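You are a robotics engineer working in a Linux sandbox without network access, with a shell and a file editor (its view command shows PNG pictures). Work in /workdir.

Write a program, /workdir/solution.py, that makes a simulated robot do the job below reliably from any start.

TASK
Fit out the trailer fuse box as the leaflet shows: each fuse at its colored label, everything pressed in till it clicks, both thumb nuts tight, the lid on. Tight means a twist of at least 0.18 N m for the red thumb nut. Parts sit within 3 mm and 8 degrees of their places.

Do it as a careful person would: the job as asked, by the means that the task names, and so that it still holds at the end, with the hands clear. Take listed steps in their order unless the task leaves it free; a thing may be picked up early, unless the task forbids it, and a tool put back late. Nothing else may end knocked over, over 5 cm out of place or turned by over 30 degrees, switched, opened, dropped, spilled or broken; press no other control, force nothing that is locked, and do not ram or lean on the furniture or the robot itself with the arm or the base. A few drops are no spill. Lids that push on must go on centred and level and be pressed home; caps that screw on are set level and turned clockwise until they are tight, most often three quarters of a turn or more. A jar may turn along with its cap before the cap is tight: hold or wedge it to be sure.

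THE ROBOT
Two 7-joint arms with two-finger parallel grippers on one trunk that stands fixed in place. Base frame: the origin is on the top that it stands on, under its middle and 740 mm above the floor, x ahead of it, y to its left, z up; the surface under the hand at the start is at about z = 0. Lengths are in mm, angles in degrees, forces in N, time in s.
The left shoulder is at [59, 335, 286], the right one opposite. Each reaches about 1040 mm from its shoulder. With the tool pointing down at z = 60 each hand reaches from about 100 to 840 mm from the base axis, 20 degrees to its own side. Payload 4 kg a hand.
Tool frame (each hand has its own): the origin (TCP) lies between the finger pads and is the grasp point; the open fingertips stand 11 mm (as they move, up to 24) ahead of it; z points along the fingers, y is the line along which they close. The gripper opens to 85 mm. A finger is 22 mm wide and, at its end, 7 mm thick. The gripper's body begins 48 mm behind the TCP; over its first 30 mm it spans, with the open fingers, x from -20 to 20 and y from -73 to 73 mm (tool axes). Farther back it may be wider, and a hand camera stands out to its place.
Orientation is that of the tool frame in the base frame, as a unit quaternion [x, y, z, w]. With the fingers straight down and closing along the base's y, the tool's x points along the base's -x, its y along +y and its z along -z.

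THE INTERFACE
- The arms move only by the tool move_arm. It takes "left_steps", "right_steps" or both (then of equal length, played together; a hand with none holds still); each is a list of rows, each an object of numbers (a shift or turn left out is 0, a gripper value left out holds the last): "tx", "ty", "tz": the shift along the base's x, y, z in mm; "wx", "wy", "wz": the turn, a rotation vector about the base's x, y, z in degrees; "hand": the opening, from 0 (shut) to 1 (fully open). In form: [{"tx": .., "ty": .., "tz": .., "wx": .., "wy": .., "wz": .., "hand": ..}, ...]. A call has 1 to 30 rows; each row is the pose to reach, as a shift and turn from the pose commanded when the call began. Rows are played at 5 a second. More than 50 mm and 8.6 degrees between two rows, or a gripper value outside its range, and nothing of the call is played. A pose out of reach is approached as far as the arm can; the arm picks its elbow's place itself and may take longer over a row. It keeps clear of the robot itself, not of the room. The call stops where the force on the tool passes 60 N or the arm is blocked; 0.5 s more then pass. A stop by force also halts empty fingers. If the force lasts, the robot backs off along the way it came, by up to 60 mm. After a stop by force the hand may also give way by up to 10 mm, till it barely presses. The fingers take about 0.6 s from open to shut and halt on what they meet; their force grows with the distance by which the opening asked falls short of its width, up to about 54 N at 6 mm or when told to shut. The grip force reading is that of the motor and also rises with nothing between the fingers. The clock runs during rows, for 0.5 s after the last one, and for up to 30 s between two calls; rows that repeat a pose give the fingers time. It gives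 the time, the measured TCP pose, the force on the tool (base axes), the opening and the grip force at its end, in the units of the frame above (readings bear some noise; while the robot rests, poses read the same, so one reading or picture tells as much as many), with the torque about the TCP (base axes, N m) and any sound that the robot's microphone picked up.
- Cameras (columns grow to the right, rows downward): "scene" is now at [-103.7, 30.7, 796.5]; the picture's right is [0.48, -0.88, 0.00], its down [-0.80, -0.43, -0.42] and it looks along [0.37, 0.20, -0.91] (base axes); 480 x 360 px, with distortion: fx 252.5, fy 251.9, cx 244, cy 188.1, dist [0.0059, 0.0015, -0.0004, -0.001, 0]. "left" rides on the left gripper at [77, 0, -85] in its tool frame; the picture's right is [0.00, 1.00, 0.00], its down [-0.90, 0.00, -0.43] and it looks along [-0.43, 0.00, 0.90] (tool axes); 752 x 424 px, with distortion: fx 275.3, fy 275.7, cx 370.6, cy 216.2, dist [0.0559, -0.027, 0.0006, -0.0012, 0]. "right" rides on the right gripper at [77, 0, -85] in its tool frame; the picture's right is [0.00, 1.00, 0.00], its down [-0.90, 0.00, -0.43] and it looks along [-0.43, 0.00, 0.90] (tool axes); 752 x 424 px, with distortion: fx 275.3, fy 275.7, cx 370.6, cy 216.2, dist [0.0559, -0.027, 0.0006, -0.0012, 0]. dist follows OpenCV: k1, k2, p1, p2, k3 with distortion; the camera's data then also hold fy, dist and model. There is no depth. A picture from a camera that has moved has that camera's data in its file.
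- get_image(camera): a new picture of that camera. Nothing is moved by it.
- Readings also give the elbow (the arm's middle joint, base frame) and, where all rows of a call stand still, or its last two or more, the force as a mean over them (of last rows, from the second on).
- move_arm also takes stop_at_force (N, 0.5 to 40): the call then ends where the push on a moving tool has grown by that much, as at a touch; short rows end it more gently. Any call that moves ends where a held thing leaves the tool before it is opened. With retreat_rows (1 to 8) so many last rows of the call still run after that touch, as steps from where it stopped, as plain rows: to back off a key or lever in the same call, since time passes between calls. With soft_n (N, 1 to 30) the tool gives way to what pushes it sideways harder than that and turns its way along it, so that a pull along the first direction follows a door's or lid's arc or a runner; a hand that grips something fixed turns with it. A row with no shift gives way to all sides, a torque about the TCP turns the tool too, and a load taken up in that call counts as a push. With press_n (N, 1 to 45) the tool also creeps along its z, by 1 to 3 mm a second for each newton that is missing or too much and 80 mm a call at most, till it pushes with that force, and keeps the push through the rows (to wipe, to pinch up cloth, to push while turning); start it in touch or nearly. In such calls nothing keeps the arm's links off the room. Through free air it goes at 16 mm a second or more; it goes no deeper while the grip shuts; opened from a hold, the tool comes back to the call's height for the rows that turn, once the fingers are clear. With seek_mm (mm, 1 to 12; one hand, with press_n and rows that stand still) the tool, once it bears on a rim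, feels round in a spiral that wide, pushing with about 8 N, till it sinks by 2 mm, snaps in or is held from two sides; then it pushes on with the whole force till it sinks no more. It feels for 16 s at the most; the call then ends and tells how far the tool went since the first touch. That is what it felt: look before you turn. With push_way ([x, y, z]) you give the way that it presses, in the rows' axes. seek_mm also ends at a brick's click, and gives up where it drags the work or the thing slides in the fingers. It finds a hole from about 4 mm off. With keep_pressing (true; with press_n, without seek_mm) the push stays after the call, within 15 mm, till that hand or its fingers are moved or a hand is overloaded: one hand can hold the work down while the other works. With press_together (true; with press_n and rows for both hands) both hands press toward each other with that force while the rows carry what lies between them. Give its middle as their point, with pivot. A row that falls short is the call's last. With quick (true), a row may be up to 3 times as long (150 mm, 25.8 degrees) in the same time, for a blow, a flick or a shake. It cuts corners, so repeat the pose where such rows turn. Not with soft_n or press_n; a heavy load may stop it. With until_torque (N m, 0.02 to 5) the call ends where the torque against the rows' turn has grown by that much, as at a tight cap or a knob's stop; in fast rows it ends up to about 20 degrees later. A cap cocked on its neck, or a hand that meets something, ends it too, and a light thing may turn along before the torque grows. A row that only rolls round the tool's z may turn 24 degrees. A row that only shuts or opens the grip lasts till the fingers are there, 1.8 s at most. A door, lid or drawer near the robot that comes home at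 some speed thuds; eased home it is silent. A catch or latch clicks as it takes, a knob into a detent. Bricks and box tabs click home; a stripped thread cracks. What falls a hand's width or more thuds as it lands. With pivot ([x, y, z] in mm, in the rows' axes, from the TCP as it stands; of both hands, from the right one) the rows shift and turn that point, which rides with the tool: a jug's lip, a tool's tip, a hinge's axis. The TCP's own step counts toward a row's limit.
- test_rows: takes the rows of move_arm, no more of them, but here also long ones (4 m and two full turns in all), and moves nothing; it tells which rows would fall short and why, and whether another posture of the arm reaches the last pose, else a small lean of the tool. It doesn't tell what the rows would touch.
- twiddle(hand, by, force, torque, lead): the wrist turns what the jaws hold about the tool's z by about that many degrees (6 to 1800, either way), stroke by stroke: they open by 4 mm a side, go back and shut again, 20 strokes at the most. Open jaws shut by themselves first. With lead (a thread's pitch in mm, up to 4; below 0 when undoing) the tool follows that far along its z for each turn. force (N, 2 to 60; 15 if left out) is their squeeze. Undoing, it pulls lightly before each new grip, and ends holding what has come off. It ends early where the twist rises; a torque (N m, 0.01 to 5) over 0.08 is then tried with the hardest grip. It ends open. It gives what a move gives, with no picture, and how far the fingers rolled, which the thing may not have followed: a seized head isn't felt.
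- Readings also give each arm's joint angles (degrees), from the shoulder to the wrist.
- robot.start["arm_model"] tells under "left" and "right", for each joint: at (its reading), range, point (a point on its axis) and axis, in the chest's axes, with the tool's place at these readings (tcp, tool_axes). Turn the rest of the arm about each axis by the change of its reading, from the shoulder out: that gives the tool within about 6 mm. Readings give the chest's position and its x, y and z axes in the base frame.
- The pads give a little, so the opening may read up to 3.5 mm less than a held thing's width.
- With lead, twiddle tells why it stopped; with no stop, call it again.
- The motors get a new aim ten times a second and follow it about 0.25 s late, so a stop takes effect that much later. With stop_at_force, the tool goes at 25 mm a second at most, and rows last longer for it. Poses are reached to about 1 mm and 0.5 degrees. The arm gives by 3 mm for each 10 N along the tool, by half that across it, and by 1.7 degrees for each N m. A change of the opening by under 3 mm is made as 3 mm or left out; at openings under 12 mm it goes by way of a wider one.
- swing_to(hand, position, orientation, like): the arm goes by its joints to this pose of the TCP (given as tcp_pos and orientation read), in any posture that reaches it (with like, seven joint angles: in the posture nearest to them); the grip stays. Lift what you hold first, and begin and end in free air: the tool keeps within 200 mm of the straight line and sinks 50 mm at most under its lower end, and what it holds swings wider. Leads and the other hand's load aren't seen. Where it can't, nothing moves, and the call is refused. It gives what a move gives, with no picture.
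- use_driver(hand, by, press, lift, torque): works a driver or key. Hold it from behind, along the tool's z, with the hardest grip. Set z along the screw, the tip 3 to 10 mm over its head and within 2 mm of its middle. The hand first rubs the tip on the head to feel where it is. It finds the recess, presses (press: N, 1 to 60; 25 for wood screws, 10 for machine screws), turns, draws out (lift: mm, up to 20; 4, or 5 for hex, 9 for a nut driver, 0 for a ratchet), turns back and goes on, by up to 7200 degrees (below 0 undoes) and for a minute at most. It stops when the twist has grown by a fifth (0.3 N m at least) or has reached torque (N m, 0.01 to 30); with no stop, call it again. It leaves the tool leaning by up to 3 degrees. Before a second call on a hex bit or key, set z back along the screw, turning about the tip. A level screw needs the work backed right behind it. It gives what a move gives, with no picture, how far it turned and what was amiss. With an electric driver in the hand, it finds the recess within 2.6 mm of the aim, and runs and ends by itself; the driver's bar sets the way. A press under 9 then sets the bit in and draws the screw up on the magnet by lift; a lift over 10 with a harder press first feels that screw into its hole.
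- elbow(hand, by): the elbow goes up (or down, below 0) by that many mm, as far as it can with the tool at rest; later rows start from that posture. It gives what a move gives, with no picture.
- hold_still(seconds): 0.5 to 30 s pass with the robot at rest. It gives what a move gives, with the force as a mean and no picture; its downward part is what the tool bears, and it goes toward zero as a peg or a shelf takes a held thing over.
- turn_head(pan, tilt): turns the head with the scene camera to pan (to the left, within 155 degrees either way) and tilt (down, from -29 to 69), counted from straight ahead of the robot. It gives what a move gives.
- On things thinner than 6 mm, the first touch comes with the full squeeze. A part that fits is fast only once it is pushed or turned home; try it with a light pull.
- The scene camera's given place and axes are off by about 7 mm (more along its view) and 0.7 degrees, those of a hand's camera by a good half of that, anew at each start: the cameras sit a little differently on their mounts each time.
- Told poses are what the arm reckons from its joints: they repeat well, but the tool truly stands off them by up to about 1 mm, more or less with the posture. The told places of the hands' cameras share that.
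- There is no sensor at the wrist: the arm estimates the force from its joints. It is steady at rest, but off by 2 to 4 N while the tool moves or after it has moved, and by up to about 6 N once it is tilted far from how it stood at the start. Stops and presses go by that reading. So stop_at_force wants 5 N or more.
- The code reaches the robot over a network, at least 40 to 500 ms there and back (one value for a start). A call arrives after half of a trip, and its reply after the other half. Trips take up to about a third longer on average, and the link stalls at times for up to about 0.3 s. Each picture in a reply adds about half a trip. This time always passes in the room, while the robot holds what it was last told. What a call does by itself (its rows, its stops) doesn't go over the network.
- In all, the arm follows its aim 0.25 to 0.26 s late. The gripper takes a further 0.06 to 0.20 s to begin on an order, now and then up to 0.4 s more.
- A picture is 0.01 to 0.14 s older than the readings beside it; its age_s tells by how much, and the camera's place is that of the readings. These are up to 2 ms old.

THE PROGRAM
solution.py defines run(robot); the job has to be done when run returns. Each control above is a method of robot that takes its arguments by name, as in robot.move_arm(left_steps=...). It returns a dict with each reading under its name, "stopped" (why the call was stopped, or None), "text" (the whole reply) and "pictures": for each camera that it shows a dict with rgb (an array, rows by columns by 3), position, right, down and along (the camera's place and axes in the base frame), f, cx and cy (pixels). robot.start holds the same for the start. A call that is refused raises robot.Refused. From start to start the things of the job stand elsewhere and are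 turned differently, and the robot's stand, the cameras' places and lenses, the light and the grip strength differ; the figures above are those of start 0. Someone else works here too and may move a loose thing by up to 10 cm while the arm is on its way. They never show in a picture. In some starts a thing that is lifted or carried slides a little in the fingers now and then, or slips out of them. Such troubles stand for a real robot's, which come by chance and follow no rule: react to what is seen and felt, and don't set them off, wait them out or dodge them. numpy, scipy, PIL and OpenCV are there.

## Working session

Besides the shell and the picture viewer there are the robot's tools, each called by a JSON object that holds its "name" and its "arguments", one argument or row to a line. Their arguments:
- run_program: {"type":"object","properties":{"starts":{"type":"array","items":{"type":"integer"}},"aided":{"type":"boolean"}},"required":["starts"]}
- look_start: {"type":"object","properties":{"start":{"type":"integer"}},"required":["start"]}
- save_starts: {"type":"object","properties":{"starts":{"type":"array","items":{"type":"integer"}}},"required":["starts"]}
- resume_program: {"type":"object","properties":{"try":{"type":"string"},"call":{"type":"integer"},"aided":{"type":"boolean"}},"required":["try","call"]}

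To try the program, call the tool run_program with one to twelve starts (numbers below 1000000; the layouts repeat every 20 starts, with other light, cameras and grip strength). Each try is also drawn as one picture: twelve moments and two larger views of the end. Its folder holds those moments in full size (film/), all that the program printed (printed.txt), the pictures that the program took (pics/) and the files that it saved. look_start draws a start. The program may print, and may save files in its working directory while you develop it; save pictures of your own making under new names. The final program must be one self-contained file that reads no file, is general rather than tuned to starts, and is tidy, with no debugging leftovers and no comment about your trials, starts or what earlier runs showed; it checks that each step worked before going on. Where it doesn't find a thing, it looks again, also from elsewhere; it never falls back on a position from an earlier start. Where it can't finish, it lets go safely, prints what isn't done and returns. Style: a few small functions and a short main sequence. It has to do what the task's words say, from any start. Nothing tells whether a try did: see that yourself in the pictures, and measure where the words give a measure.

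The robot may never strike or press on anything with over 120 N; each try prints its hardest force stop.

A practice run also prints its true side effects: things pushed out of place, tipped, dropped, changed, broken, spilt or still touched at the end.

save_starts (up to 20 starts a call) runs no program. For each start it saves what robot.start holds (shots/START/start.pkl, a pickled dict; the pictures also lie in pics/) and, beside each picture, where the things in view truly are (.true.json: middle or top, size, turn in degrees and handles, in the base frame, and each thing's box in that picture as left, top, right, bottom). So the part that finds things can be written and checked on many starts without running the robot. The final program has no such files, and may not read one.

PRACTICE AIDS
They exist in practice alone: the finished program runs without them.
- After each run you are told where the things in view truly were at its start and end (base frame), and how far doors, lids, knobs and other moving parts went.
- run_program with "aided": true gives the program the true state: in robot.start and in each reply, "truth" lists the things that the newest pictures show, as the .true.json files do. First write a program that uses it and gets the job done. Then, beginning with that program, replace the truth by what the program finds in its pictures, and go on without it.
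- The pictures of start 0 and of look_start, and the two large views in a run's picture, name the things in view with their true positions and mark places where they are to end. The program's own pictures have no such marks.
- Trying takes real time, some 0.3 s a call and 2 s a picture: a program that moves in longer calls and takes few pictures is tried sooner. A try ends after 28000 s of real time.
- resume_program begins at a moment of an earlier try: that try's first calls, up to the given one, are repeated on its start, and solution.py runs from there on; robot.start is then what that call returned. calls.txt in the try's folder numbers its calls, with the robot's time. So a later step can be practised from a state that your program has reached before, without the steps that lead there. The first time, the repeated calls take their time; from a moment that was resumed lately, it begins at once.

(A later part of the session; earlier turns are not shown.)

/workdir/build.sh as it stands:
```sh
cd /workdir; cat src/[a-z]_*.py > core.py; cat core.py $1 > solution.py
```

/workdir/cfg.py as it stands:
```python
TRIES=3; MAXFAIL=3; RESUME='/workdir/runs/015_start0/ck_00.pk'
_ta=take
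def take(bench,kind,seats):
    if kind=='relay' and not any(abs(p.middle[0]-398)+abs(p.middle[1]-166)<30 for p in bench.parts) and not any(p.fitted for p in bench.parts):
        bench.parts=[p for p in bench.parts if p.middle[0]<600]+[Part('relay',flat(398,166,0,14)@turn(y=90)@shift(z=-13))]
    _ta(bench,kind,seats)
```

```bash
cd /workdir; cat src/f_handle.py; cat dbg.py; cat lg; cat dev/dl.py dev/lib.py dev/par dev/t21.py dev/t29.py
```

```text
# ---------------------------------------------------------------- picking up, handing over, setting down

SLID = .05


@dataclass(eq=False)
class Grip:
    """A pose of the tool in a part's frame. It serves to "fit" the part, to "hand over" or only to "shift" it."""
    use: str
    pose: np.ndarray
    width: float
    cost: float = 0


def make_grips(use, closing, approach, tips, width, cost=0):
    """The two grips, half a turn apart, that put the middle of the fingertips at a point."""
    pose = shift(*np.subtract(tips, finger_tips(width) * np.array(approach)))
    pose[:3, :3] = np.transpose([np.cross(closing, approach), closing, approach])
    return [Grip(use, pose @ turn(z=roll), width, cost) for roll in (0, 180)]


@lru_cache(None)
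def grips(kind):
    shape, axes = SHAPES[kind], np.eye(3)
    axis, tips, width = {"relay": (1, 13, 28), "flasher": (1, 16, 28), "breaker": (0, 13, 9), "main fuse": (0, 2, 22), "nut": (0, 6, 27),
                         "lid": (0, 61, 14)}.get(kind, (0, 8.5, 9))
    found = make_grips("fit", axes[axis], -axes[2], (0, 0, tips), width)
    if kind == "nut":
        return [replace(found[0], pose=turn(z=roll) @ found[0].pose) for roll in range(0, 360, 45)] + shifting_grips(shape)
    if kind == "lid":
        return [grip for tilt in (0, 15, -15, 28, -28) for grip in
                make_grips("fit", axes[0], -turn(x=tilt)[:3, 2], (0, 0, tips + abs(tilt) / 8), width, abs(tilt) / 10)]
    for axis, sign, depth in product(*([(1,), (1, -1), (3.5, 2)] if shape in BODIES else [(0, 1), (1, -1), (7, 2)] if kind != "main fuse" else [()] * 3)):
        approach = sign * axes[1 - axis]
        tips = shape.middle * axes[axis] + depth * approach + (0, 0, 0 if kind == "relay" and axis else 2.5)
        found += make_grips("hand over", axes[axis], approach, tips, 2 * shape.half[axis], 3 + 2 * (depth < 3))
    return found + shifting_grips(shape)


def shifting_grips(shape):
    found = []
    for axis, angle, depth in product(range(3), range(0, 360, 15), (7, 3.5, 0, -3)):
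        closing, middle = np.eye(3)[axis], np.r_[0, 0, shape.top / 2]
        approach = turn(*closing * angle)[:3, :3] @ np.roll(closing, 1)
        middle[axis] = shape.middle[axis]
        if shape.half[axis] < 25:
            found += make_grips("shift", closing, approach, middle + depth * approach, 2 * shape.half[axis], 12 - depth / 3 + (axis == 2))
    return found


def pick_options(bench, part):
    """All the ways to grip a part where it lies: cost, arm, grip and opening, the best first."""
    options = []
    for arm, grip in product(bench.arms, grips(part.kind)):
        pose = part.pose @ grip.pose
        if pose[2, 2] > -.6:
            continue
        cost = grip.cost + strain(arm.side, pose) + 6 * (1 + pose[2, 2]) + norm(arm.pose[:2, 3] - pose[:2, 3]) / 800
        if cost < np.inf and bench.room(arm, pose, grip.width, part) > .2 and bench.room(arm, pose @ shift(z=-HOVER), grip.width + 16, part) > 4:
            for slack in (16, 11, 7):
                room = min(bench.room(arm, shift(z=4) @ pose, grip.width + slack, part), 4)
                if room > .5 and bench.room(arm, pose, grip.width + slack, part) > 0:
                    options.append((cost + 1.5 * (4 - room) + 1.5 * (8 - slack / 2) ** 2 / 7, arm, grip, grip.width + slack))
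    return sorted(options, key=itemgetter(0))


def seat_options(bench, arm, grip, seats):
    """The seats (in the box's frame) that an arm can serve with a grip, each with its cost, the best first."""
    poses = [(arm.box @ seat @ grip.pose, seat) for seat in seats]
    options = [(strain(arm.side, pose) + strain(arm.side, shift(z=40) @ pose), seat) for pose, seat in poses
               if bench.room(arm, shift(z=3) @ pose, grip.width + 6) > (-2 if arm.held else 0)]
    return sorted((option for option in options if option[0] < np.inf), key=itemgetter(0))


def meeting_options(bench, giver, kind, grip, seats):
    """The ways to hand a part over: cost, the giver's tool pose and the taker's grip, the best first."""
    taker, options = bench.other(giver), []
    toward = np.sign(SHOULDER[taker.side][1])
    for other in [other for other in grips(kind) if other.use == "fit"]:
        relative = inv(grip.pose) @ other.pose
        balls = [hand_balls(round(other.width + slack)) for slack in (0, HANDOVER_SLACK)]
        seat_costs = [cost for cost, _ in seat_options(bench, taker, other, seats)]
        if not seat_costs or min(hand_shape(round(grip.width)).gap(some, inv(relative)) for some in balls) < .5:
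            continue
        for x, y, z, yaw in product((290, 350, 410), (0, 70, -70), (150, 210), (0, 20, -20)):
            for roll in (90, -90):
                pose = flat(x, y, yaw, z) @ turn(x=45 * toward) @ DOWN @ turn(z=roll)
                if (pose @ relative)[2, 2] < 0:
                    cost = strain(giver.side, pose) + strain(taker.side, pose @ relative) + strain(taker.side, pose @ relative @ shift(z=-HOVER))
                    options.append((cost + seat_costs[0] + z / 100 + abs(yaw) / 40 + abs(y) / 200, pose, other))
    for cost, pose, other in sorted(options, key=itemgetter(0)):
        taking = pose @ inv(grip.pose) @ other.pose
        if cost < np.inf and min(bench.gap(arm_balls(arm.side, at, 40), floor=66) for arm, at in ((giver, pose), (taker, taking))) > 14:
            yield cost, pose, other


def plan_pick(bench, part, seats):
    """The best way to take a part toward its seat; None if no hand can get at it."""
    for _, arm, grip, opening in pick_options(bench, part):
        if (grip.use == "fit" and seat_options(bench, arm, grip, seats) or grip.use == "shift" or part.kind == "lid" and not seats
                or grip.use == "hand over" and any(meeting_options(bench, arm, part.kind, grip, seats))):
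            return arm, grip, opening


def close_look(bench, arm):
    """A picture in which the hands hide only what is really behind them."""
    view = arm.look()
    view.blockers = [each.hand(each is not arm) for each in bench.arms if norm(each.pose[:3, 3] - arm.pose[:3, 3]) < 250]
    return view


def shut(arm, width):
    """Shuts the fingers and checks that they hold something of this width."""
    arm.go(opening=0, rest=2)
    if not -4.5 < arm.width - width < 4:
        raise Trouble("the fingers didn't get hold of it")


def let_go(arm, back=HOVER, slack=9):
    arm.held = None
    arm.go(opening=arm.width + slack, rest=2)
    arm.go(arm.pose @ shift(z=-back))


def pick(bench, arm, part, grip, opening):
    park(bench, bench.other(arm))
    travel(bench, arm, part.pose @ grip.pose @ shift(z=-HOVER), max(opening, 40))
    part.measured, view = False, close_look(bench, arm)
    shape = BODIES.get(part.shape, part.shape) if part.pose[2, 2] > .95 else part.shape
    score, pose = climb(shape, [view], part.pose, (1, 1, 0, 0, 0, 1.5), (2, 1, 1, 1), 60)
    if score < STILL_THERE / (2 if part.kind == "lid" else 1) or norm(apply(pose, part.shape.middle) - apply(part.pose, part.shape.middle)) > 4 + part.shape.top / 30:
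        raise Trouble("it isn't where it was")
    part.pose = part.pose if part.kind == "lid" else pose
    goal = part.pose @ grip.pose
    arm.go(goal @ shift(z=-HOVER), opening=opening, rest=1)
    if arm.move(goal, stop_at_force=12, rest=1) and norm(difference(goal, arm.pose)[0]) > 3:
        raise Trouble("the fingers met something on their way")
    shut(arm, grip.width)
    actual = inv(part.pose) @ arm.measured()
    actual = actual @ shift(y=(inv(actual) @ grip.pose)[1, 3])
    actual[:3, :3] = grip.pose[:3, :3]
    arm.held, arm.grip = part, replace(grip, pose=actual)
    bench.parts.remove(part)
    arm.go(shift(z=HOVER) @ arm.pose, step=25)


def still_holds(arm):
    return arm.width > arm.grip.width - 4.5


def check_hold(arm, views):
    """Looks whether the held part has slid between the pads, and if so, notes where it sits now."""
    if not still_holds(arm):
        raise Trouble("it slipped out of the fingers")
    tool, shape = arm.measured(), arm.held.shape
    expected, axes = tool @ inv(arm.grip.pose), np.kron(np.eye(2), tool[:3, :3].T)
    settled = climb(shape, views, expected, np.diag((.4, .4, .4, 0, 0, 0)) @ axes, (1, 1), 40)[0]
    starts = [displaced(expected, (0, 0, -drop)) for drop in (0, 5)]
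    score, pose = max((climb(shape, views, start, np.diag((2, .4, 2, 0, 5, 0)) @ axes, (3, 2, 2, 1, 1, 1)) for start in starts), key=itemgetter(0))
    if score > settled + SLID and norm(shape.balls(pose) - shape.balls(expected), axis=1).max() > 3.5:
        arm.grip = replace(arm.grip, pose=inv(pose) @ tool)
    return settled, score, inv(expected) @ pose


def check_key(arm, views):
    """Tells from the views to which side the held flasher has its key."""
    poses = [arm.measured() @ inv(arm.grip.pose) @ turn(z=roll) for roll in (0, 90, 180, 270)]
    scores = [climb(arm.held.shape, views, pose, (.5, .5, .5, 0, 0, 0), (1, 1, 1), 40)[0] for pose in poses]
    arm.grip = replace(arm.grip, pose=inv(poses[np.argmax(np.add(scores, (.01, 0, 0, 0)))]) @ arm.measured())
    return scores


def hand_over(bench, giver, meeting, grip):
    """Lets the other hand take the part by its top."""
    taker, part = bench.other(giver), giver.held
    travel(bench, giver, meeting)
    travel(bench, taker, meeting @ inv(giver.grip.pose) @ grip.pose @ shift(z=-HOVER), 50)
    check_hold(giver, [close_look(bench, arm) for arm in bench.arms])
    goal = giver.measured() @ inv(giver.grip.pose) @ grip.pose
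    taker.go(goal @ shift(z=-30), opening=grip.width + HANDOVER_SLACK, rest=1)
    taker.go(goal, stop_at_force=12, rest=1)
    shut(taker, grip.width)
    taker.held, taker.grip = part, grip
    let_go(giver, slack=24)
    if part.kind == "flasher":
        check_key(taker, [close_look(bench, arm) for arm in bench.arms])
    park(bench, giver)


def resting_poses(kind):
    """Level poses in which a part is easy to pick up again."""
    rests = [turn()] if kind in ("nut", "main fuse", "lid") else [turn(y=90), turn(y=-90)] if SHAPES[kind] in BODIES else [turn(x=90), turn(x=-90), turn(y=90)]
    return [(cost, turn(z=yaw) @ rest @ shift(*-SHAPES[kind].middle)) for cost, rest in [(0, rest) for rest in rests] + [(9, turn())] for yaw in range(0, 360, 30)]


def free_spots(bench, radius):
    """Places on the table with room all round them, the handiest for both arms first."""
    spots = sorted(product(range(110, 520, 20), range(-260, 620, 20)), key=lambda spot: norm(np.subtract(spot, (330, 0))))
    return [spot for spot in spots if bench.gap(np.array([(*spot, 10, radius)]), floor=-200) > 0 and is_open(bench, np.r_[spot, 10])]


def set_down(bench, arm):
    """Lays the held part on a free spot of the table, as nearly at rest as the grip allows."""
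    part, options = arm.held, []
    for rank, spot in enumerate(free_spots(bench, norm(part.shape.half[:2]) + 35)[:60:4]):
        for (cost, rest), lean in product(resting_poses(part.kind), (0, 20, -20, 40, -40)):
            pose = shift(*spot) @ displaced(rest, (0, 0, 0), lean * (rest @ arm.grip.pose)[:3, 1]) @ arm.grip.pose
            if pose[2, 2] < -.55:
                balls = np.r_[part.shape.balls(pose @ inv(arm.grip.pose)), np.c_[apply(pose, hand_balls(round(arm.width))[:, :3]), hand_balls(round(arm.width))[:, 3]]]
                pose = shift(z=1 - (balls[:, 2] - balls[:, 3]).min()) @ pose
                options.append((cost + strain(arm.side, pose) + abs(lean) / 8 + 3 * (1 + pose[2, 2]) + rank / 4, pose))
    for cost, pose in sorted(options, key=itemgetter(0)):
        if cost < np.inf and bench.room(arm, shift(z=5) @ pose, arm.width + 14) > 4 and route(bench, arm, shift(z=HOVER) @ pose):
            travel(bench, arm, shift(z=HOVER) @ pose)
            arm.move(pose, stop_at_force=10)
            bench.parts.append(Part(part.kind, arm.pose @ inv(arm.grip.pose)))
            bench.blanks = []
            return let_go(arm, slack=14)
    raise Trouble("there is no room to lay it down")


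def take(bench, kind, seats):
    """Picks up a part of a kind, or else the neighbour that is in the way."""
    part = find(bench, kind)
    plan = plan_pick(bench, part, seats)
    if not plan:
        part = min(bench.loose(), key=lambda other: (other is part, norm(other.middle - part.middle)))
        plan = part.measured and plan_pick(bench, part, [])
    if not plan:
        raise Trouble("no hand gets at it")
    pick(bench, plan[0], part, *plan[1:])


def fetch(bench, kind, seats):
    """Gets a part of a kind into a hand that can fit it; returns that arm."""
    for _ in range(10):
        arm = next((arm for arm in bench.arms if arm.held), None)
        use = arm and arm.held.kind == kind and arm.grip.use
        meeting = use == "hand over" and next(meeting_options(bench, arm, kind, arm.grip, seats), None)
        if not arm:
            take(bench, kind, seats)
        elif use == "fit" and seat_options(bench, arm, arm.grip, seats):
            return arm
        elif meeting:
            hand_over(bench, arm, *meeting[1:])
        else:
            set_down(bench, arm)
    raise Trouble("it doesn't come to lie well")


def recover(bench):
    """After a trouble: backs the hands off, and looks for what they have lost."""
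    for arm in sorted(bench.arms, key=lambda arm: arm.held is not None):
        arm.relax()
        if arm.held:
            arm.move(opening=0, rest=2)
        if arm.held and still_holds(arm):
            arm.move(shift(z=max(0, LOWEST_WAY - arm.pose[2, 3])) @ arm.pose, step=20)
            arm.held.troubles += 1
            arm.grip = replace(arm.grip, use=arm.grip.use if arm.held.troubles % 2 else "shift")
        elif arm.pose[2, 3] < 320:
            lost, spot = arm.held, arm.pose[:3, 3] * (1, 1, 0)
            let_go(arm)
            if lost:
                bench.blanks = []
                take_stock(bench, look_round(bench, spot, 230), lost.kind, spot)


# ======== debugging harness (never part of the final program)
import sys,pickle,time,os,traceback,json,io,glob
np.set_printoptions(precision=1,suppress=True,linewidth=200)
RESUME=None; ONLY=None; LOGF=None; NOW=dict(n=0,clock=0,truth=[],tag='')
def log(*a):
    if LOGF: print(*a,file=LOGF)
def xy(p): return '(%.1f,%.1f,%.1f y%.0f t%.0f)'%(*p[:3,3],heading_of(p),np.degrees(np.arccos(np.clip(p[2,2],-1,1))))
def kind_of(t):
    for k in ('main fuse','nut','lid','flasher','relay','breaker','red','orange','yellow','green','blue'):
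        if k in t['name']: return k
def versus(kind,pose):
    c=apply(pose,SHAPES[kind].middle); ts=[t for t in NOW['truth'] or [] if kind_of(t)==kind]
    if not ts: return 'est %s no truth'%c
    t=min(ts,key=lambda t:norm(c-t['centre']))
    return 'est %s y%.0f t%.0f | err %s true y%s t%s'%(c.round().astype(int),heading_of(pose),np.degrees(np.arccos(np.clip(pose[2,2],-1,1))),c-t['centre'],t.get('yaw'),t.get('tilt'))
class Proxy:
    def __init__(s,robot): s._r=robot; s.start=robot.start; s.Refused=robot.Refused
    def __getattr__(s,name):
        f=getattr(s._r,name)
        def call(**k):
            NOW['n']+=1
            try: r=f(**k)
            except s.Refused as e:
                log('   #%d %s REFUSED %s'%(NOW['n'],name,str(e)[:150])); raise
            if r.get('truth'): NOW['truth']=r['truth']
            if 'clock' in r:
                NOW['clock']=r['clock']
                for side in ('left','right'):
                    if side+'_steps' in k or k.get('hand')==side:
                        opt={a:b for a,b in k.items() if a not in('left_steps','right_steps','hand','position','orientation','like','push_way','soft_n','torque','lead','by')}
                        log('   #%d %.0fs %s %s n%d %s ->'%(NOW['n'],r['clock'],name[:5],side[0],len(k.get(side+'_steps',[])),opt or ''),np.array(r[side+'_tcp_pos']),'F',np.array(r[side+'_force']),*(['M',np.array(r[side+'_moment']).round(2).tolist()] if abs(r[side+'_force'][2])>6 or name=='twiddle' else []),'w',r[side+'_gripper_width'],
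                            ('STOP '+r['stopped'].split('hand): ')[-1][:60]) if r['stopped'] else '',('HEARD '+str(r['heard'])) if r.get('heard') else '',[l[:230] for l in r['text'].split('\n') if not l.startswith(('left','right','clock','chest','head','heard','stopped in','truth','stops so')) and ('press_n' in k or name=='twiddle')] or '')
            return r
        return call
def registry():
    g=globals(); reg={k:v for k,v in g.items() if isinstance(v,Shape) or isinstance(v,type) and k in('Part','Bench','Arm','Camera','View','Grip','Shape','Solid')}
    reg.update({'S'+k:v for k,v in SHAPES.items()}); reg.update({'B'+k:BODIES[v] for k,v in SHAPES.items() if v in BODIES}); return reg
def dump(obj,f):
    names={id(v):k for k,v in registry().items()}
    class P(pickle.Pickler):
        def persistent_id(s,o):
            if isinstance(o,Proxy): return 'robot'
            if id(o) in names: return names[id(o)]
            if isinstance(o,np.ndarray) and id(o) in ARR: return ARR[id(o)][0]
            if isinstance(o,np.ndarray) and o.size>1e6: return 'ground'
    with open(f,'wb') as h: P(h).dump(obj)
ARR={}; SEEN=[]
def undump(f,robot=None):
    reg=registry(); reg['robot']=robot; reg['ground']=None; folder=os.path.dirname(f)
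    class U(pickle.Unpickler):
        def persistent_load(s,k):
            if isinstance(k,str): return reg[k]
            if k[0]=='free': a=cv2.imdecode(np.frombuffer(k[1],np.uint8),0)
            else:
                _,(folder,n),side,lens,dist=k; p=[f for f in sorted(glob.glob(folder+'/pics/*.png'),key=lambda f:int(f.split('/')[-1].split('_')[0])) if '/000_' not in f]; p=p[n+len(p)-open(folder+'/log.txt').read().count(' look ')]
                a=cv2.undistort(np.ascontiguousarray(cv2.imread(p)[...,::-1]),np.array(lens),np.array(dist))
            ARR[id(a)]=(k,a); return a
    o=U(open(f,'rb')).load()
    b=o.get('bench') if isinstance(o,dict) else None
    if b and RACK in b.fixtures: b.ground=height_map([(k,b.fixtures[k]) for k in (BOX,CABLE,RACK)])
    return o
def _look(self):
    pic=self.robot.get_image(camera=self.side)['pictures'][self.side]; v=View(pic,self.camera,self.measured(),self.width); v.n=NOW['n']; v.truth=NOW['truth']; v.tool=self.measured(); v.opening=self.width; v.side=self.side
    for k in [k for k,(_,a) in ARR.items() if sys.getrefcount(a)<=3]: del ARR[k]
    ARR[id(v.rgb)]=(('rgb',(os.getcwd(),len(SEEN)),self.side,v.lens.tolist(),list(pic['dist'])),v.rgb); ARR[id(v.free)]=(('free',cv2.imencode('.png',v.free)[1].tobytes()),v.free)
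    SEEN.append(0); log('   #%d look %s'%(v.n,self.side)); return v
Arm.look=_look
def wrap(name,after=None,before=None,save=False):
    f=globals().get(name)
    if not f: return
    def g(*a,**k):
        if before: log(' >',name,before(*a,**k))
        if save and LOGF: dump(dict(bench=BENCH[0],args=a,truth=NOW['truth']),'a_%04d_%s.pk'%(NOW['n'],name))
        try: r=f(*a,**k)
        except Trouble as t: log(' !',name,t); raise
        if after: log(' <',name,after(r,*a,**k))
        return r
    globals()[name]=g
BENCH=[None]; FAILS=[]; MAXFAIL=1
def held(arm): return '%s %s grip %s '%(arm.side,arm.grip.use,arm.grip.pose[:3,3])+versus(arm.held.kind,arm.measured()@inv(arm.grip.pose)) if arm.held else 'nothing held'
wrap('place_box',lambda r,b:[xy(a.box) for a in b.arms])
wrap('place_rack',lambda r,b:xy(b.fixtures[RACK]))
wrap('get_bearings',lambda r,b:''.join('\n      %s %s m%d'%(p.kind,xy(p.pose),p.measured) for p in b.parts))
wrap('take_stock',lambda r,b,v,k,*a,**kw:(k,[xy(p.pose) for p in b.loose(k)]),save=True)
wrap('measure',lambda r,b,p,v:(p.kind,p in b.parts,versus(p.kind,p.pose)),save=True)
wrap('recognise',lambda r,k,*a,**kw:(k,'%.2f'%r[0],xy(r[1])))
wrap('plan_pick',lambda r,b,p,s:r and (r[0].side,r[1].use,r[2],xy(p.pose@r[1].pose)),save=True)
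wrap('still_there',lambda r,*a:r if r is None or np.ndim(r)==0 else xy(r),save=True)
wrap('pick',lambda r,b,a,*x:held(a))
wrap('check_hold',lambda r,a,*v,**k:'%.2f %.2f %s%s '%(*r[:2],*difference(np.eye(4),r[2]))+held(a),save=True)
wrap('check_key',lambda r,*a:np.array(r)*100,save=True)
wrap('hand_over',None,lambda *a:'')
wrap('travel',None,lambda b,a,g,o=None:(a.side,xy(g)))
for name in ('set_down','recover','examine','survey','press_home','settle'): wrap(name,lambda r,*a,**k:r if isinstance(r,(bool,np.bool_,float)) else '',lambda *a,**k:'')
_bring=bring
def bring(bench,kind,seats,rise):
    arm,seat=_bring(bench,kind,seats,rise)
    if PEEK:
        v=close_look(bench,arm); dump(dict(bench=bench,args=(arm,[v]),truth=NOW['truth']),'a_%04d_peek.pk'%NOW['n']); log(' < peek',held(arm),'seat y%.0f'%heading_of(seat))
    return arm,seat
PEEK=True
def run(robot):
    global LOGF
    LOGF=open('log.txt','w',buffering=1); robot=Proxy(robot); t0=time.process_time(); first=0
    if RESUME:
        ck=undump(RESUME,robot); bench=ck['bench']; first=ck['step']; NOW.update(ck['now'])
        for a in bench.arms: a.clicked=False; a.reply=robot.start if 'clock' in robot.start else a.reply
    else: bench=Bench(robot); [setattr(a,'reply',{k:v for k,v in a.reply.items() if k!='pictures'}) for a in bench.arms]
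    BENCH[0]=bench
    try:
        if not RESUME: get_bearings(bench)
        for i,step in enumerate(steps()):
            if i<first or ONLY and i not in ONLY: continue
            dump(dict(bench=bench,step=i,now=dict(NOW)),'ck_%02d.pk'%i)
            log('STEP',i,step[0],'call',NOW['n'],'clock',NOW['clock'],'cpu %.0f'%(time.process_time()-t0))
            if not attempt(bench,*step): print('Not done:',step[0]); log('NOT DONE'); FAILS.append(i)
            if len(FAILS)>=MAXFAIL: break
        else:
            for arm in bench.arms: park(bench,arm)
    except Exception:
        log(traceback.format_exc()); print(traceback.format_exc()[-600:])
    log('END call',NOW['n'],'clock',NOW['clock'],'cpu %.0f'%(time.process_time()-t0))
#!/bin/sh
# lg run fromstep tostep : condensed log
awk -v a="$2" -v b="${3:-$2}" '/^STEP/{p=($2>=a&&$2<=b)} p' runs/$1/log.txt | grep -v "${4:-recognise\|take_stock\| look \|> travel\|< examine\|> examine}" | sed 's/  */ /g; s/np.float64//; s/\[ /[/g' | cut -c1-190
import sys,glob,os; sys.path.insert(0,'/workdir')
exec(open('/workdir/core.py').read()+open('/workdir/dbg.py').read().split('def _look')[0])
exec('def show'+open('/workdir/dev/lib.py').read().split('def show')[1].split('import os')[0])
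def get(run,pat,i=0):
    fs=sorted(glob.glob('/workdir/runs/%s/%s*'%(run,pat))); o=undump(fs[i]); NOW['truth']=o.get('truth'); return o
def pics(run): return [f for f in sorted(glob.glob('/workdir/runs/%s/pics/*.png'%run),key=lambda f:int(f.split('/')[-1].split('_')[0])) if '/000_' not in f]
import sys,pickle,glob,time; sys.path.insert(0,'/workdir')
from core import *
import core
np.set_printoptions(precision=2,suppress=True,linewidth=170)
def yaw(p): return np.degrees(np.arctan2(p[1,0],p[0,0]))
def xy(p): return '(%.1f,%.1f,%.1f y%.1f)'%(*p[:3,3],yaw(p))
def show(view,items,k=2,crop=None,size=150,gamma=.75):
    im=cv2.resize((255*(view.rgb[:,:,::-1]/255)**gamma).astype(np.uint8),None,fx=k,fy=k,interpolation=cv2.INTER_CUBIC)
    for shape,pose in items:
        pts=view.outline(shape,pose)[0]
        for u in (view.project(pts,pose)+.5)*k-.5: im[int(round(u[1])):int(round(u[1]))+1+(k<3),int(round(u[0])):int(round(u[0]))+1+(k<3)]=(255,0,255)
    if crop is not None:
        m=np.clip(((view.project([crop])[0]+.5)*k).astype(int),0,np.array(im.shape[1::-1])); im=cv2.copyMakeBorder(im,size,size,size,size,0)[m[1]+size//2:m[1]+size//2+size,m[0]+size//2:m[0]+size//2+size]
    return im[::-1,::-1]
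def mont(ims,cols,f='/workdir/tmp/m.png'):
    ims=list(ims)
    while len(ims)%cols: ims.append(np.zeros_like(ims[0]))
    cv2.imwrite(f,np.vstack([np.hstack(ims[i:i+cols]) for i in range(0,len(ims),cols)]))
import os
class R: start=pickle.load(open('/workdir/shots/0/start.pkl','rb'))
RUNS={int(f.split('start')[1].split('/')[0]):f for f in sorted(glob.glob('/workdir/runs/01[2-9]_start*/data.pk'))}
def load(s,fresh=False):
    d=pickle.load(open(RUNS[s],'rb')); b=Bench(R); cams={a.side:a.camera for a in b.arms}; G={}; th={}
    for e in d:
        cams[e['side']].doubt=6 if e['tag'] in('survey','cal') else 2
        G.setdefault(e['tag'],[]).append(View(e['pic'],cams[e['side']],e['tool'],e['opening']))
        for t in e['truth']: th[t['name'],tuple(t['centre'])]=t
    V=G.pop('survey'); C=G.pop('cal')
    for c in cams.values(): balance_colours(c,V)
    f=f'/workdir/dev/cache_{s}.pk'
    if fresh or not os.path.exists(f):
        find_fixtures(b,V)
        for a in b.arms: a.box=measure_box(a,V+C,b.box)
        pickle.dump((b.rack,b.fixtures[-1][1],[(a.box,a.camera.offset) for a in b.arms]),open(f,'wb'))
    b.rack,b.leaflet,k=pickle.load(open(f,'rb'))
    for a,(bx,o) in zip(b.arms,k): a.box=bx; a.camera.offset=o
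    b.box=b.arms[0].box; b.fixtures={TRUNK:np.eye(4),BOX:b.box,CABLE:b.box,RACK:b.rack,LEAFLET_AND_STAND:b.leaflet}; b.views=V+C; b.ground=height_map([(k,b.fixtures[k]) for k in (BOX,CABLE,RACK)])
    return b,V,C,G,list(th.values())
def kind_of(t):
    n=t['name']
    for k in ('main fuse','nut','lid','flasher','relay','breaker','red','orange','yellow','green','blue'):
        if k in n: return k
#!/bin/sh
export OMP_NUM_THREADS=1; python $1 1 3 4 5 6 > ../tmp/a.txt 2>&1 & python $1 7 8 9 11 12 > ../tmp/b.txt 2>&1; wait; cat ../tmp/a.txt ../tmp/b.txt | sed 's/, /,/g'
from lib import *
for s in map(int,sys.argv[1:]):
    b,V,C,G,T=load(s); t0=time.time(); RV=[v for t,g in G.items() if t[0]=='rack' for v in g]
    if len(RV)<3: continue
    core.look_round=lambda *a,**k:RV; core.place_box=lambda b:0
    get_bearings(b); o=''; t1=time.time()
    for p in b.parts:
        d=[norm(apply(p.pose,p.shape.middle)-t['centre']) for t in T if kind_of(t)==p.kind]+[99]
        if min(d)>3 and p.kind!='lid' and not(p.kind=='nut' and 57<min(d)<62): o+=' %s:%d'%(p.kind,min(d))+(xy(p.pose) if min(d)>15 else '')
    print(s,'%.0fs'%(t1-t0),dict(NEEDED-Counter(p.kind for p in b.parts)),o)
    for p in b.loose():
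        g=[g for t,g in G.items() if t[0]!='rack' and norm(p.middle[:2]-np.array(t[1][:2]))<25]
        if g and not p.measured: measure(b,p,g[0])
    o=''; left=b.loose()
    for kind,place in SOCKETS+HOLDERS+[('main fuse',0),('nut',0),('lid',0)]:
        p=next((p for p in left if p.kind==kind),None)
        if not p: continue
        left.remove(p)
        seats={'main fuse':[flat(0,-150,y,30) for y in(90,-90)],'nut':[flat(31,-150,y,39) for y in range(0,360,45)],'lid':[flat(0,0,y,12) for y in(0,180)]}.get(kind) or [flat(*place,y,35) for y in((0,180) if SHAPES[kind] in BODIES else(0,))]
        pl=plan_pick(b,p,seats)
        if pl and pl[1].use!='shift': o+=' '+pl[0].side[0].upper()+pl[1].use[0]; continue
        o+=' [%s %s t%d]'%(kind[:3],p.middle.round().astype(int).tolist(),np.degrees(np.arccos(p.pose[2,2].clip(-1,1))))+('%s%s%d/%d'%(pl[0].side[0].upper(),pl[1].use[0],pl[2]-pl[1].width,np.degrees(np.arccos(-(p.pose@pl[1].pose)[2,2].clip(-1,1)))) if pl else 'NONE')
    print('   ',o,'%.0fs'%(time.time()-t1))
from lib import *
for s in map(int,sys.argv[1:]):
    b,V,C,G,T=load(s); RV=[v for t,g in G.items() if t[0]=='rack' for v in g]; t0=time.time(); o=''
    if len(RV)>2:
        core.look_round=lambda *a,**k:RV; place_rack(b); stock_slots(b,RV); b.views+=RV
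    else: continue
    for kind in sorted(NEEDED, key=lambda kind: (kind == "relay", kind not in SHELF)):
        missing=NEEDED[kind]-sum(p.kind==kind for p in b.parts)
        R_=[np.array(t['centre']) for t in T if kind_of(t)==kind and not any(norm(p.middle-t['centre'])<12 for p in b.parts)]
        if missing>0 and kind!='lid':
            spots=likely_spots(b,b.views,kind,None); ranks=sorted(next((i for i,q in enumerate(spots) if norm(q[:2]-r[:2])<22),99) for r in R_)
            if ranks!=list(range(len(ranks))): o+=' | %s %s'%(kind,ranks)
        take_stock(b,b.views,kind)
    for p in b.parts:
        d=[norm(apply(p.pose,p.shape.middle)-t['centre']) for t in T if kind_of(t)==p.kind]+[99]
        if min(d)>15 and p.kind!='lid' and not(p.kind=='nut' and 57<min(d)<62): o+=' FALSE %s:%d'%(p.kind,min(d))+(xy(inv(b.box)@p.pose))
    pickle.dump([(p.kind,p.pose,p.measured) for p in b.parts],open('parts_%d.pk'%s,'wb'))
    print(s,'%.0fs'%(time.time()-t0),dict(NEEDED-Counter(p.kind for p in b.parts)),o)
```

```bash
cd /workdir; echo "TRIES=4; MAXFAIL=3" > cfg.py; sh build.sh "dbg.py cfg.py"; python -c "import solution"; df -h /workdir | tail -1; du -sh runs
```

```text
/dev/vda        252G  2.8G   79G   4% /
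1.4G	runs
```

{"name": "run_program", "arguments": {
  "starts": [0,5,6,9],
  "aided": true
}}

```text
start 0: the program ran to its end; ended at 2860 s after 1113 calls; force stops 2, the hardest at 68 N; side effects: none; picture: runs/019_start0/film.png
truly, at the start (base frame, mm): main fuse middle [207.0, -10.0, 29.0], turned 0.0 degrees; green blade fuse middle [260.0, -116.0, 27.0], turned -90.0 degrees; yellow blade fuse middle [305.0, -70.0, 27.0], turned -90.0 degrees; circuit breaker middle [305.0, -162.0, 32.0], turned -90.0 degrees; orange blade fuse middle [347.0, 69.0, 5.0], turned 92.0 degrees; blue blade fuse middle [410.0, -9.0, 5.0], turned 178.0 degrees; red blade fuse middle [260.0, -24.0, 27.0], turned -90.0 degrees; orange blade fuse middle [305.0, 22.0, 27.0], turned -90.0 degrees; yellow blade fuse middle [260.0, -70.0, 27.0], turned -90.0 degrees; green blade fuse middle [305.0, -116.0, 27.0], turned -90.0 degrees; circuit breaker middle [260.0, -162.0, 32.0], turned -90.0 degrees; plug-in relay middle [385.0, -240.0, 14.0], turned -127.0 degrees; turn signal flasher middle [423.0, -130.0, 14.0], turned -4.0 degrees; plug-in relay middle [417.0, -69.0, 14.0], turned -15.0 degrees; plug-in relay middle [398.0, 166.0, 14.0], turned -31.0 degrees; red thumb nut middle [207.0, -100.0, 32.0], turned -90.0 degrees
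truly, at the end (base frame, mm): main fuse middle [251.0, 119.0, 37.0], turned -90.0 degrees; green blade fuse middle [244.0, 350.0, 40.0], turned -90.0 degrees; yellow blade fuse middle [203.0, 270.0, 40.0], turned -90.0 degrees; circuit breaker middle [203.0, 190.0, 45.0], turned -90.0 degrees; orange blade fuse middle [203.0, 310.0, 40.0], turned 90.0 degrees; blue blade fuse middle [450.0, -21.0, 5.0], turned 90.0 degrees; red blade fuse middle [203.0, 350.0, 40.0], turned -90.0 degrees; orange blade fuse middle [244.0, 230.0, 40.0], turned -90.0 degrees; yellow blade fuse middle [244.0, 310.0, 40.0], turned -90.0 degrees; green blade fuse middle [203.0, 230.0, 40.0], turned -90.0 degrees; circuit breaker middle [244.0, 270.0, 45.0], turned -90.0 degrees; plug-in relay middle [296.0, 244.0, 43.0], turned -90.0 degrees; turn signal flasher middle [296.0, 296.0, 45.0], turned -90.0 degrees; plug-in relay middle [296.0, 348.0, 43.0], turned -90.0 degrees; plug-in relay middle [296.0, 192.0, 43.0], turned -90.0 degrees; red thumb nut middle [219.0, 120.0, 42.0], turned -53.0 degrees
blue at (-6, -80): it doesn't come to lie well
blue at (-6, -80): it doesn't come to lie well
blue at (-6, -80): it doesn't come to lie well
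blue at (-6, -80): it doesn't come to lie well
Not done: blue at (-6, -80)
thumb nut at (31, -150): it didn't get tight
thumb nut at (31, -150): stopped in row 1 (left hand): the held thing left the tool; the commanded pose is now the measured one
thumb nut at (31, -150): it didn't go onto the stud
thumb nut at (31, -150): it didn't go onto the stud
Not done: thumb nut at (31, -150)
thumb nut at (-31, -150): stopped in row 2 (right hand): the arm was blocked; the commanded pose is now the measured one
thumb nut at (-31, -150): stopped in row 2 (right hand): the arm was blocked; the commanded pose is now the measured one
thumb nut at (-31, -150): stopped in row 1 (right hand): the arm was blocked; the commanded pose is now the measured one

start 5: the program ran to its end; ended at 2064 s after 689 calls; force stops 0; side effects: none; picture: runs/019_start5/film.png
truly, at the start (base frame, mm): main fuse middle [307.0, -60.0, 29.0], turned 0.0 degrees; green blade fuse middle [360.0, -166.0, 27.0], turned -90.0 degrees; yellow blade fuse middle [405.0, -120.0, 27.0], turned -90.0 degrees; circuit breaker middle [405.0, -212.0, 32.0], turned -90.0 degrees; orange blade fuse middle [364.0, 92.0, 12.0], turned -74.0 degrees; blue blade fuse middle [463.0, -27.0, 21.0], turned 97.0 degrees; red blade fuse middle [360.0, -74.0, 27.0], turned -90.0 degrees; orange blade fuse middle [434.0, 45.0, 9.0], turned -163.0 degrees; yellow blade fuse middle [360.0, -120.0, 27.0], turned -90.0 degrees; green blade fuse middle [610.0, -138.0, 5.0], turned 154.0 degrees; circuit breaker middle [360.0, -212.0, 32.0], turned -90.0 degrees; plug-in relay middle [443.0, -276.0, 14.0], turned 22.0 degrees; turn signal flasher middle [237.0, -155.0, 14.0], turned 62.0 degrees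; plug-in relay middle [467.0, 215.0, 14.0], turned -61.0 degrees; plug-in relay middle [444.0, 126.0, 17.0], turned 0.0 degrees; red thumb nut middle [307.0, -150.0, 32.0], turned -90.0 degrees
truly, at the end (base frame, mm): main fuse middle [350.0, 70.0, 36.0], turned 91.0 degrees; yellow blade fuse middle [303.0, 220.0, 40.0], turned -90.0 degrees; circuit breaker middle [303.0, 140.0, 45.0], turned -90.0 degrees; orange blade fuse middle [367.0, 93.0, 12.0], turned -85.0 degrees; blue blade fuse middle [344.0, 140.0, 40.0], turned 90.0 degrees; red blade fuse middle [303.0, 300.0, 40.0], turned 90.0 degrees; orange blade fuse middle [344.0, 180.0, 40.0], turned 90.0 degrees; green blade fuse middle [303.0, 180.0, 40.0], turned 90.0 degrees; circuit breaker middle [344.0, 220.0, 45.0], turned -90.0 degrees; plug-in relay middle [396.0, 142.0, 43.0], turned -90.0 degrees; turn signal flasher middle [396.0, 246.0, 45.0], turned -91.0 degrees; plug-in relay middle [396.0, 298.0, 43.0], turned -90.0 degrees; plug-in relay middle [396.0, 194.0, 43.0], turned -90.0 degrees; red thumb nut middle [381.0, 70.0, 41.0], turned -157.0 degrees; red thumb nut middle [319.0, 70.0, 41.0], turned -118.0 degrees; fuse box lid middle [350.0, 220.0, 53.0], turned -90.0 degrees
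orange at (-47, 40): the fingers didn't get hold of it
orange at (-47, 40): the fingers didn't get hold of it
orange at (-47, 40): the fingers didn't get hold of it
orange at (-47, 40): the fingers didn't get hold of it
Not done: orange at (-47, 40)

start 6: the program ran to its end; ended at 1874 s after 620 calls; force stops 0; side effects: none; picture: runs/019_start6/film.png
truly, at the start (base frame, mm): main fuse middle [307.0, -10.0, 29.0], turned 0.0 degrees; green blade fuse middle [360.0, -116.0, 27.0], turned -90.0 degrees; yellow blade fuse middle [405.0, -70.0, 27.0], turned -90.0 degrees; circuit breaker middle [405.0, -162.0, 32.0], turned -90.0 degrees; orange blade fuse middle [367.0, 70.0, 5.0], turned -2.0 degrees; blue blade fuse middle [582.0, 21.0, 5.0], turned -52.0 degrees; red blade fuse middle [360.0, -24.0, 27.0], turned -90.0 degrees; orange blade fuse middle [489.0, 82.0, 5.0], turned -26.0 degrees; yellow blade fuse middle [360.0, -70.0, 27.0], turned -90.0 degrees; green blade fuse middle [405.0, -116.0, 27.0], turned -90.0 degrees; circuit breaker middle [360.0, -162.0, 32.0], turned -90.0 degrees; plug-in relay middle [240.0, 71.0, 14.0], turned 56.0 degrees; turn signal flasher middle [549.0, -62.0, 14.0], turned 145.0 degrees; plug-in relay middle [469.0, 265.0, 14.0], turned -177.0 degrees; plug-in relay middle [382.0, -242.0, 14.0], turned 89.0 degrees; red thumb nut middle [307.0, -100.0, 32.0], turned -90.0 degrees
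truly, at the end (base frame, mm): main fuse middle [351.0, 119.0, 36.0], turned -90.0 degrees; yellow blade fuse middle [303.0, 270.0, 40.0], turned -90.0 degrees; circuit breaker middle [303.0, 190.0, 45.0], turned -90.0 degrees; orange blade fuse middle [303.0, 310.0, 40.0], turned -90.0 degrees; blue blade fuse middle [344.0, 190.0, 40.0], turned 90.0 degrees; red blade fuse middle [303.0, 351.0, 40.0], turned -90.0 degrees; orange blade fuse middle [344.0, 230.0, 40.0], turned 90.0 degrees; green blade fuse middle [303.0, 230.0, 40.0], turned -90.0 degrees; circuit breaker middle [344.0, 270.0, 45.0], turned -90.0 degrees; plug-in relay middle [396.0, 348.0, 43.0], turned -90.0 degrees; turn signal flasher middle [396.0, 296.0, 45.0], turned -90.0 degrees; plug-in relay middle [396.0, 245.0, 43.0], turned -90.0 degrees; plug-in relay middle [396.0, 192.0, 43.0], turned -90.0 degrees; red thumb nut middle [319.0, 120.0, 41.0], turned -33.0 degrees; red thumb nut middle [381.0, 120.0, 41.0], turned -59.0 degrees; fuse box lid middle [350.0, 270.0, 53.0], turned 90.0 degrees
relay at (47, -26): it didn't go in

start 9: the program ran to its end; ended at 788 s after 304 calls; force stops 0; side effects: none; picture: runs/019_start9/film.png
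truly, at the start (base frame, mm): main fuse middle [307.0, -410.0, 29.0], turned 0.0 degrees; green blade fuse middle [360.0, -516.0, 27.0], turned -90.0 degrees; yellow blade fuse middle [405.0, -470.0, 27.0], turned -90.0 degrees; circuit breaker middle [405.0, -562.0, 32.0], turned -90.0 degrees; orange blade fuse middle [360.0, -378.0, 27.0], turned -90.0 degrees; blue blade fuse middle [538.0, -392.0, 5.0], turned 174.0 degrees; red blade fuse middle [360.0, -424.0, 27.0], turned -90.0 degrees; orange blade fuse middle [410.0, -328.0, 6.0], turned -144.0 degrees; yellow blade fuse middle [360.0, -470.0, 27.0], turned -90.0 degrees; green blade fuse middle [459.0, -492.0, 19.0], turned 90.0 degrees; circuit breaker middle [360.0, -562.0, 32.0], turned -90.0 degrees; plug-in relay middle [246.0, -598.0, 14.0], turned 146.0 degrees; turn signal flasher middle [212.0, -432.0, 14.0], turned 7.0 degrees; plug-in relay middle [230.0, -157.0, 14.0], turned -109.0 degrees; plug-in relay middle [317.0, -658.0, 14.0], turned -139.0 degrees; red thumb nut middle [307.0, -500.0, 32.0], turned -90.0 degrees
truly, at the end (base frame, mm): main fuse middle [307.0, -410.0, 29.0], turned 0.0 degrees; green blade fuse middle [360.0, -516.0, 27.0], turned -90.0 degrees; yellow blade fuse middle [405.0, -470.0, 27.0], turned -90.0 degrees; circuit breaker middle [405.0, -562.0, 32.0], turned -90.0 degrees; orange blade fuse middle [360.0, -378.0, 27.0], turned -90.0 degrees; blue blade fuse middle [538.0, -392.0, 5.0], turned 174.0 degrees; red blade fuse middle [360.0, -424.0, 27.0], turned -90.0 degrees; orange blade fuse middle [410.0, -328.0, 6.0], turned -144.0 degrees; yellow blade fuse middle [360.0, -470.0, 27.0], turned -90.0 degrees; green blade fuse middle [459.0, -492.0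, 19.0], turned 90.0 degrees; circuit breaker middle [360.0, -562.0, 32.0], turned -90.0 degrees; plug-in relay middle [326.0, 57.0, 15.0], turned 94.0 degrees; turn signal flasher middle [396.0, -104.0, 45.0], turned -90.0 degrees; plug-in relay middle [230.0, -157.0, 14.0], turned -109.0 degrees; plug-in relay middle [396.0, -52.0, 43.0], turned -90.0 degrees; red thumb nut middle [307.0, -500.0, 32.0], turned -90.0 degrees
relay at (47, -26): it didn't click in
relay at (47, -26): it didn't click in
relay at (47, -26): stopped in row 2 (left hand): the arm was blocked; the commanded pose is now the measured one
^^^^^^^^^^^^^
  File "solution.py", line 298, in <genexpr>
    return np.nan_to_num(sum(np.take_along_axis(ordered, i.clip(0), 0)[0] for i in ((count - 1) // 2, count // 2)) / 2)
                             ~~~~~~~~~~~~~~~~~~^^^^^^^^^^^^^^^^^^^^^^^
    return arr[_make_along_axis_idx(arr_shape, indices, axis)]
           ~~~^^^^^^^^^^^^^^^^^^^^^^^^^^^^^^^^^^^^^^^^^^^^^^^^
IndexError: index 0 is out of bounds for axis 0 with size 0
```

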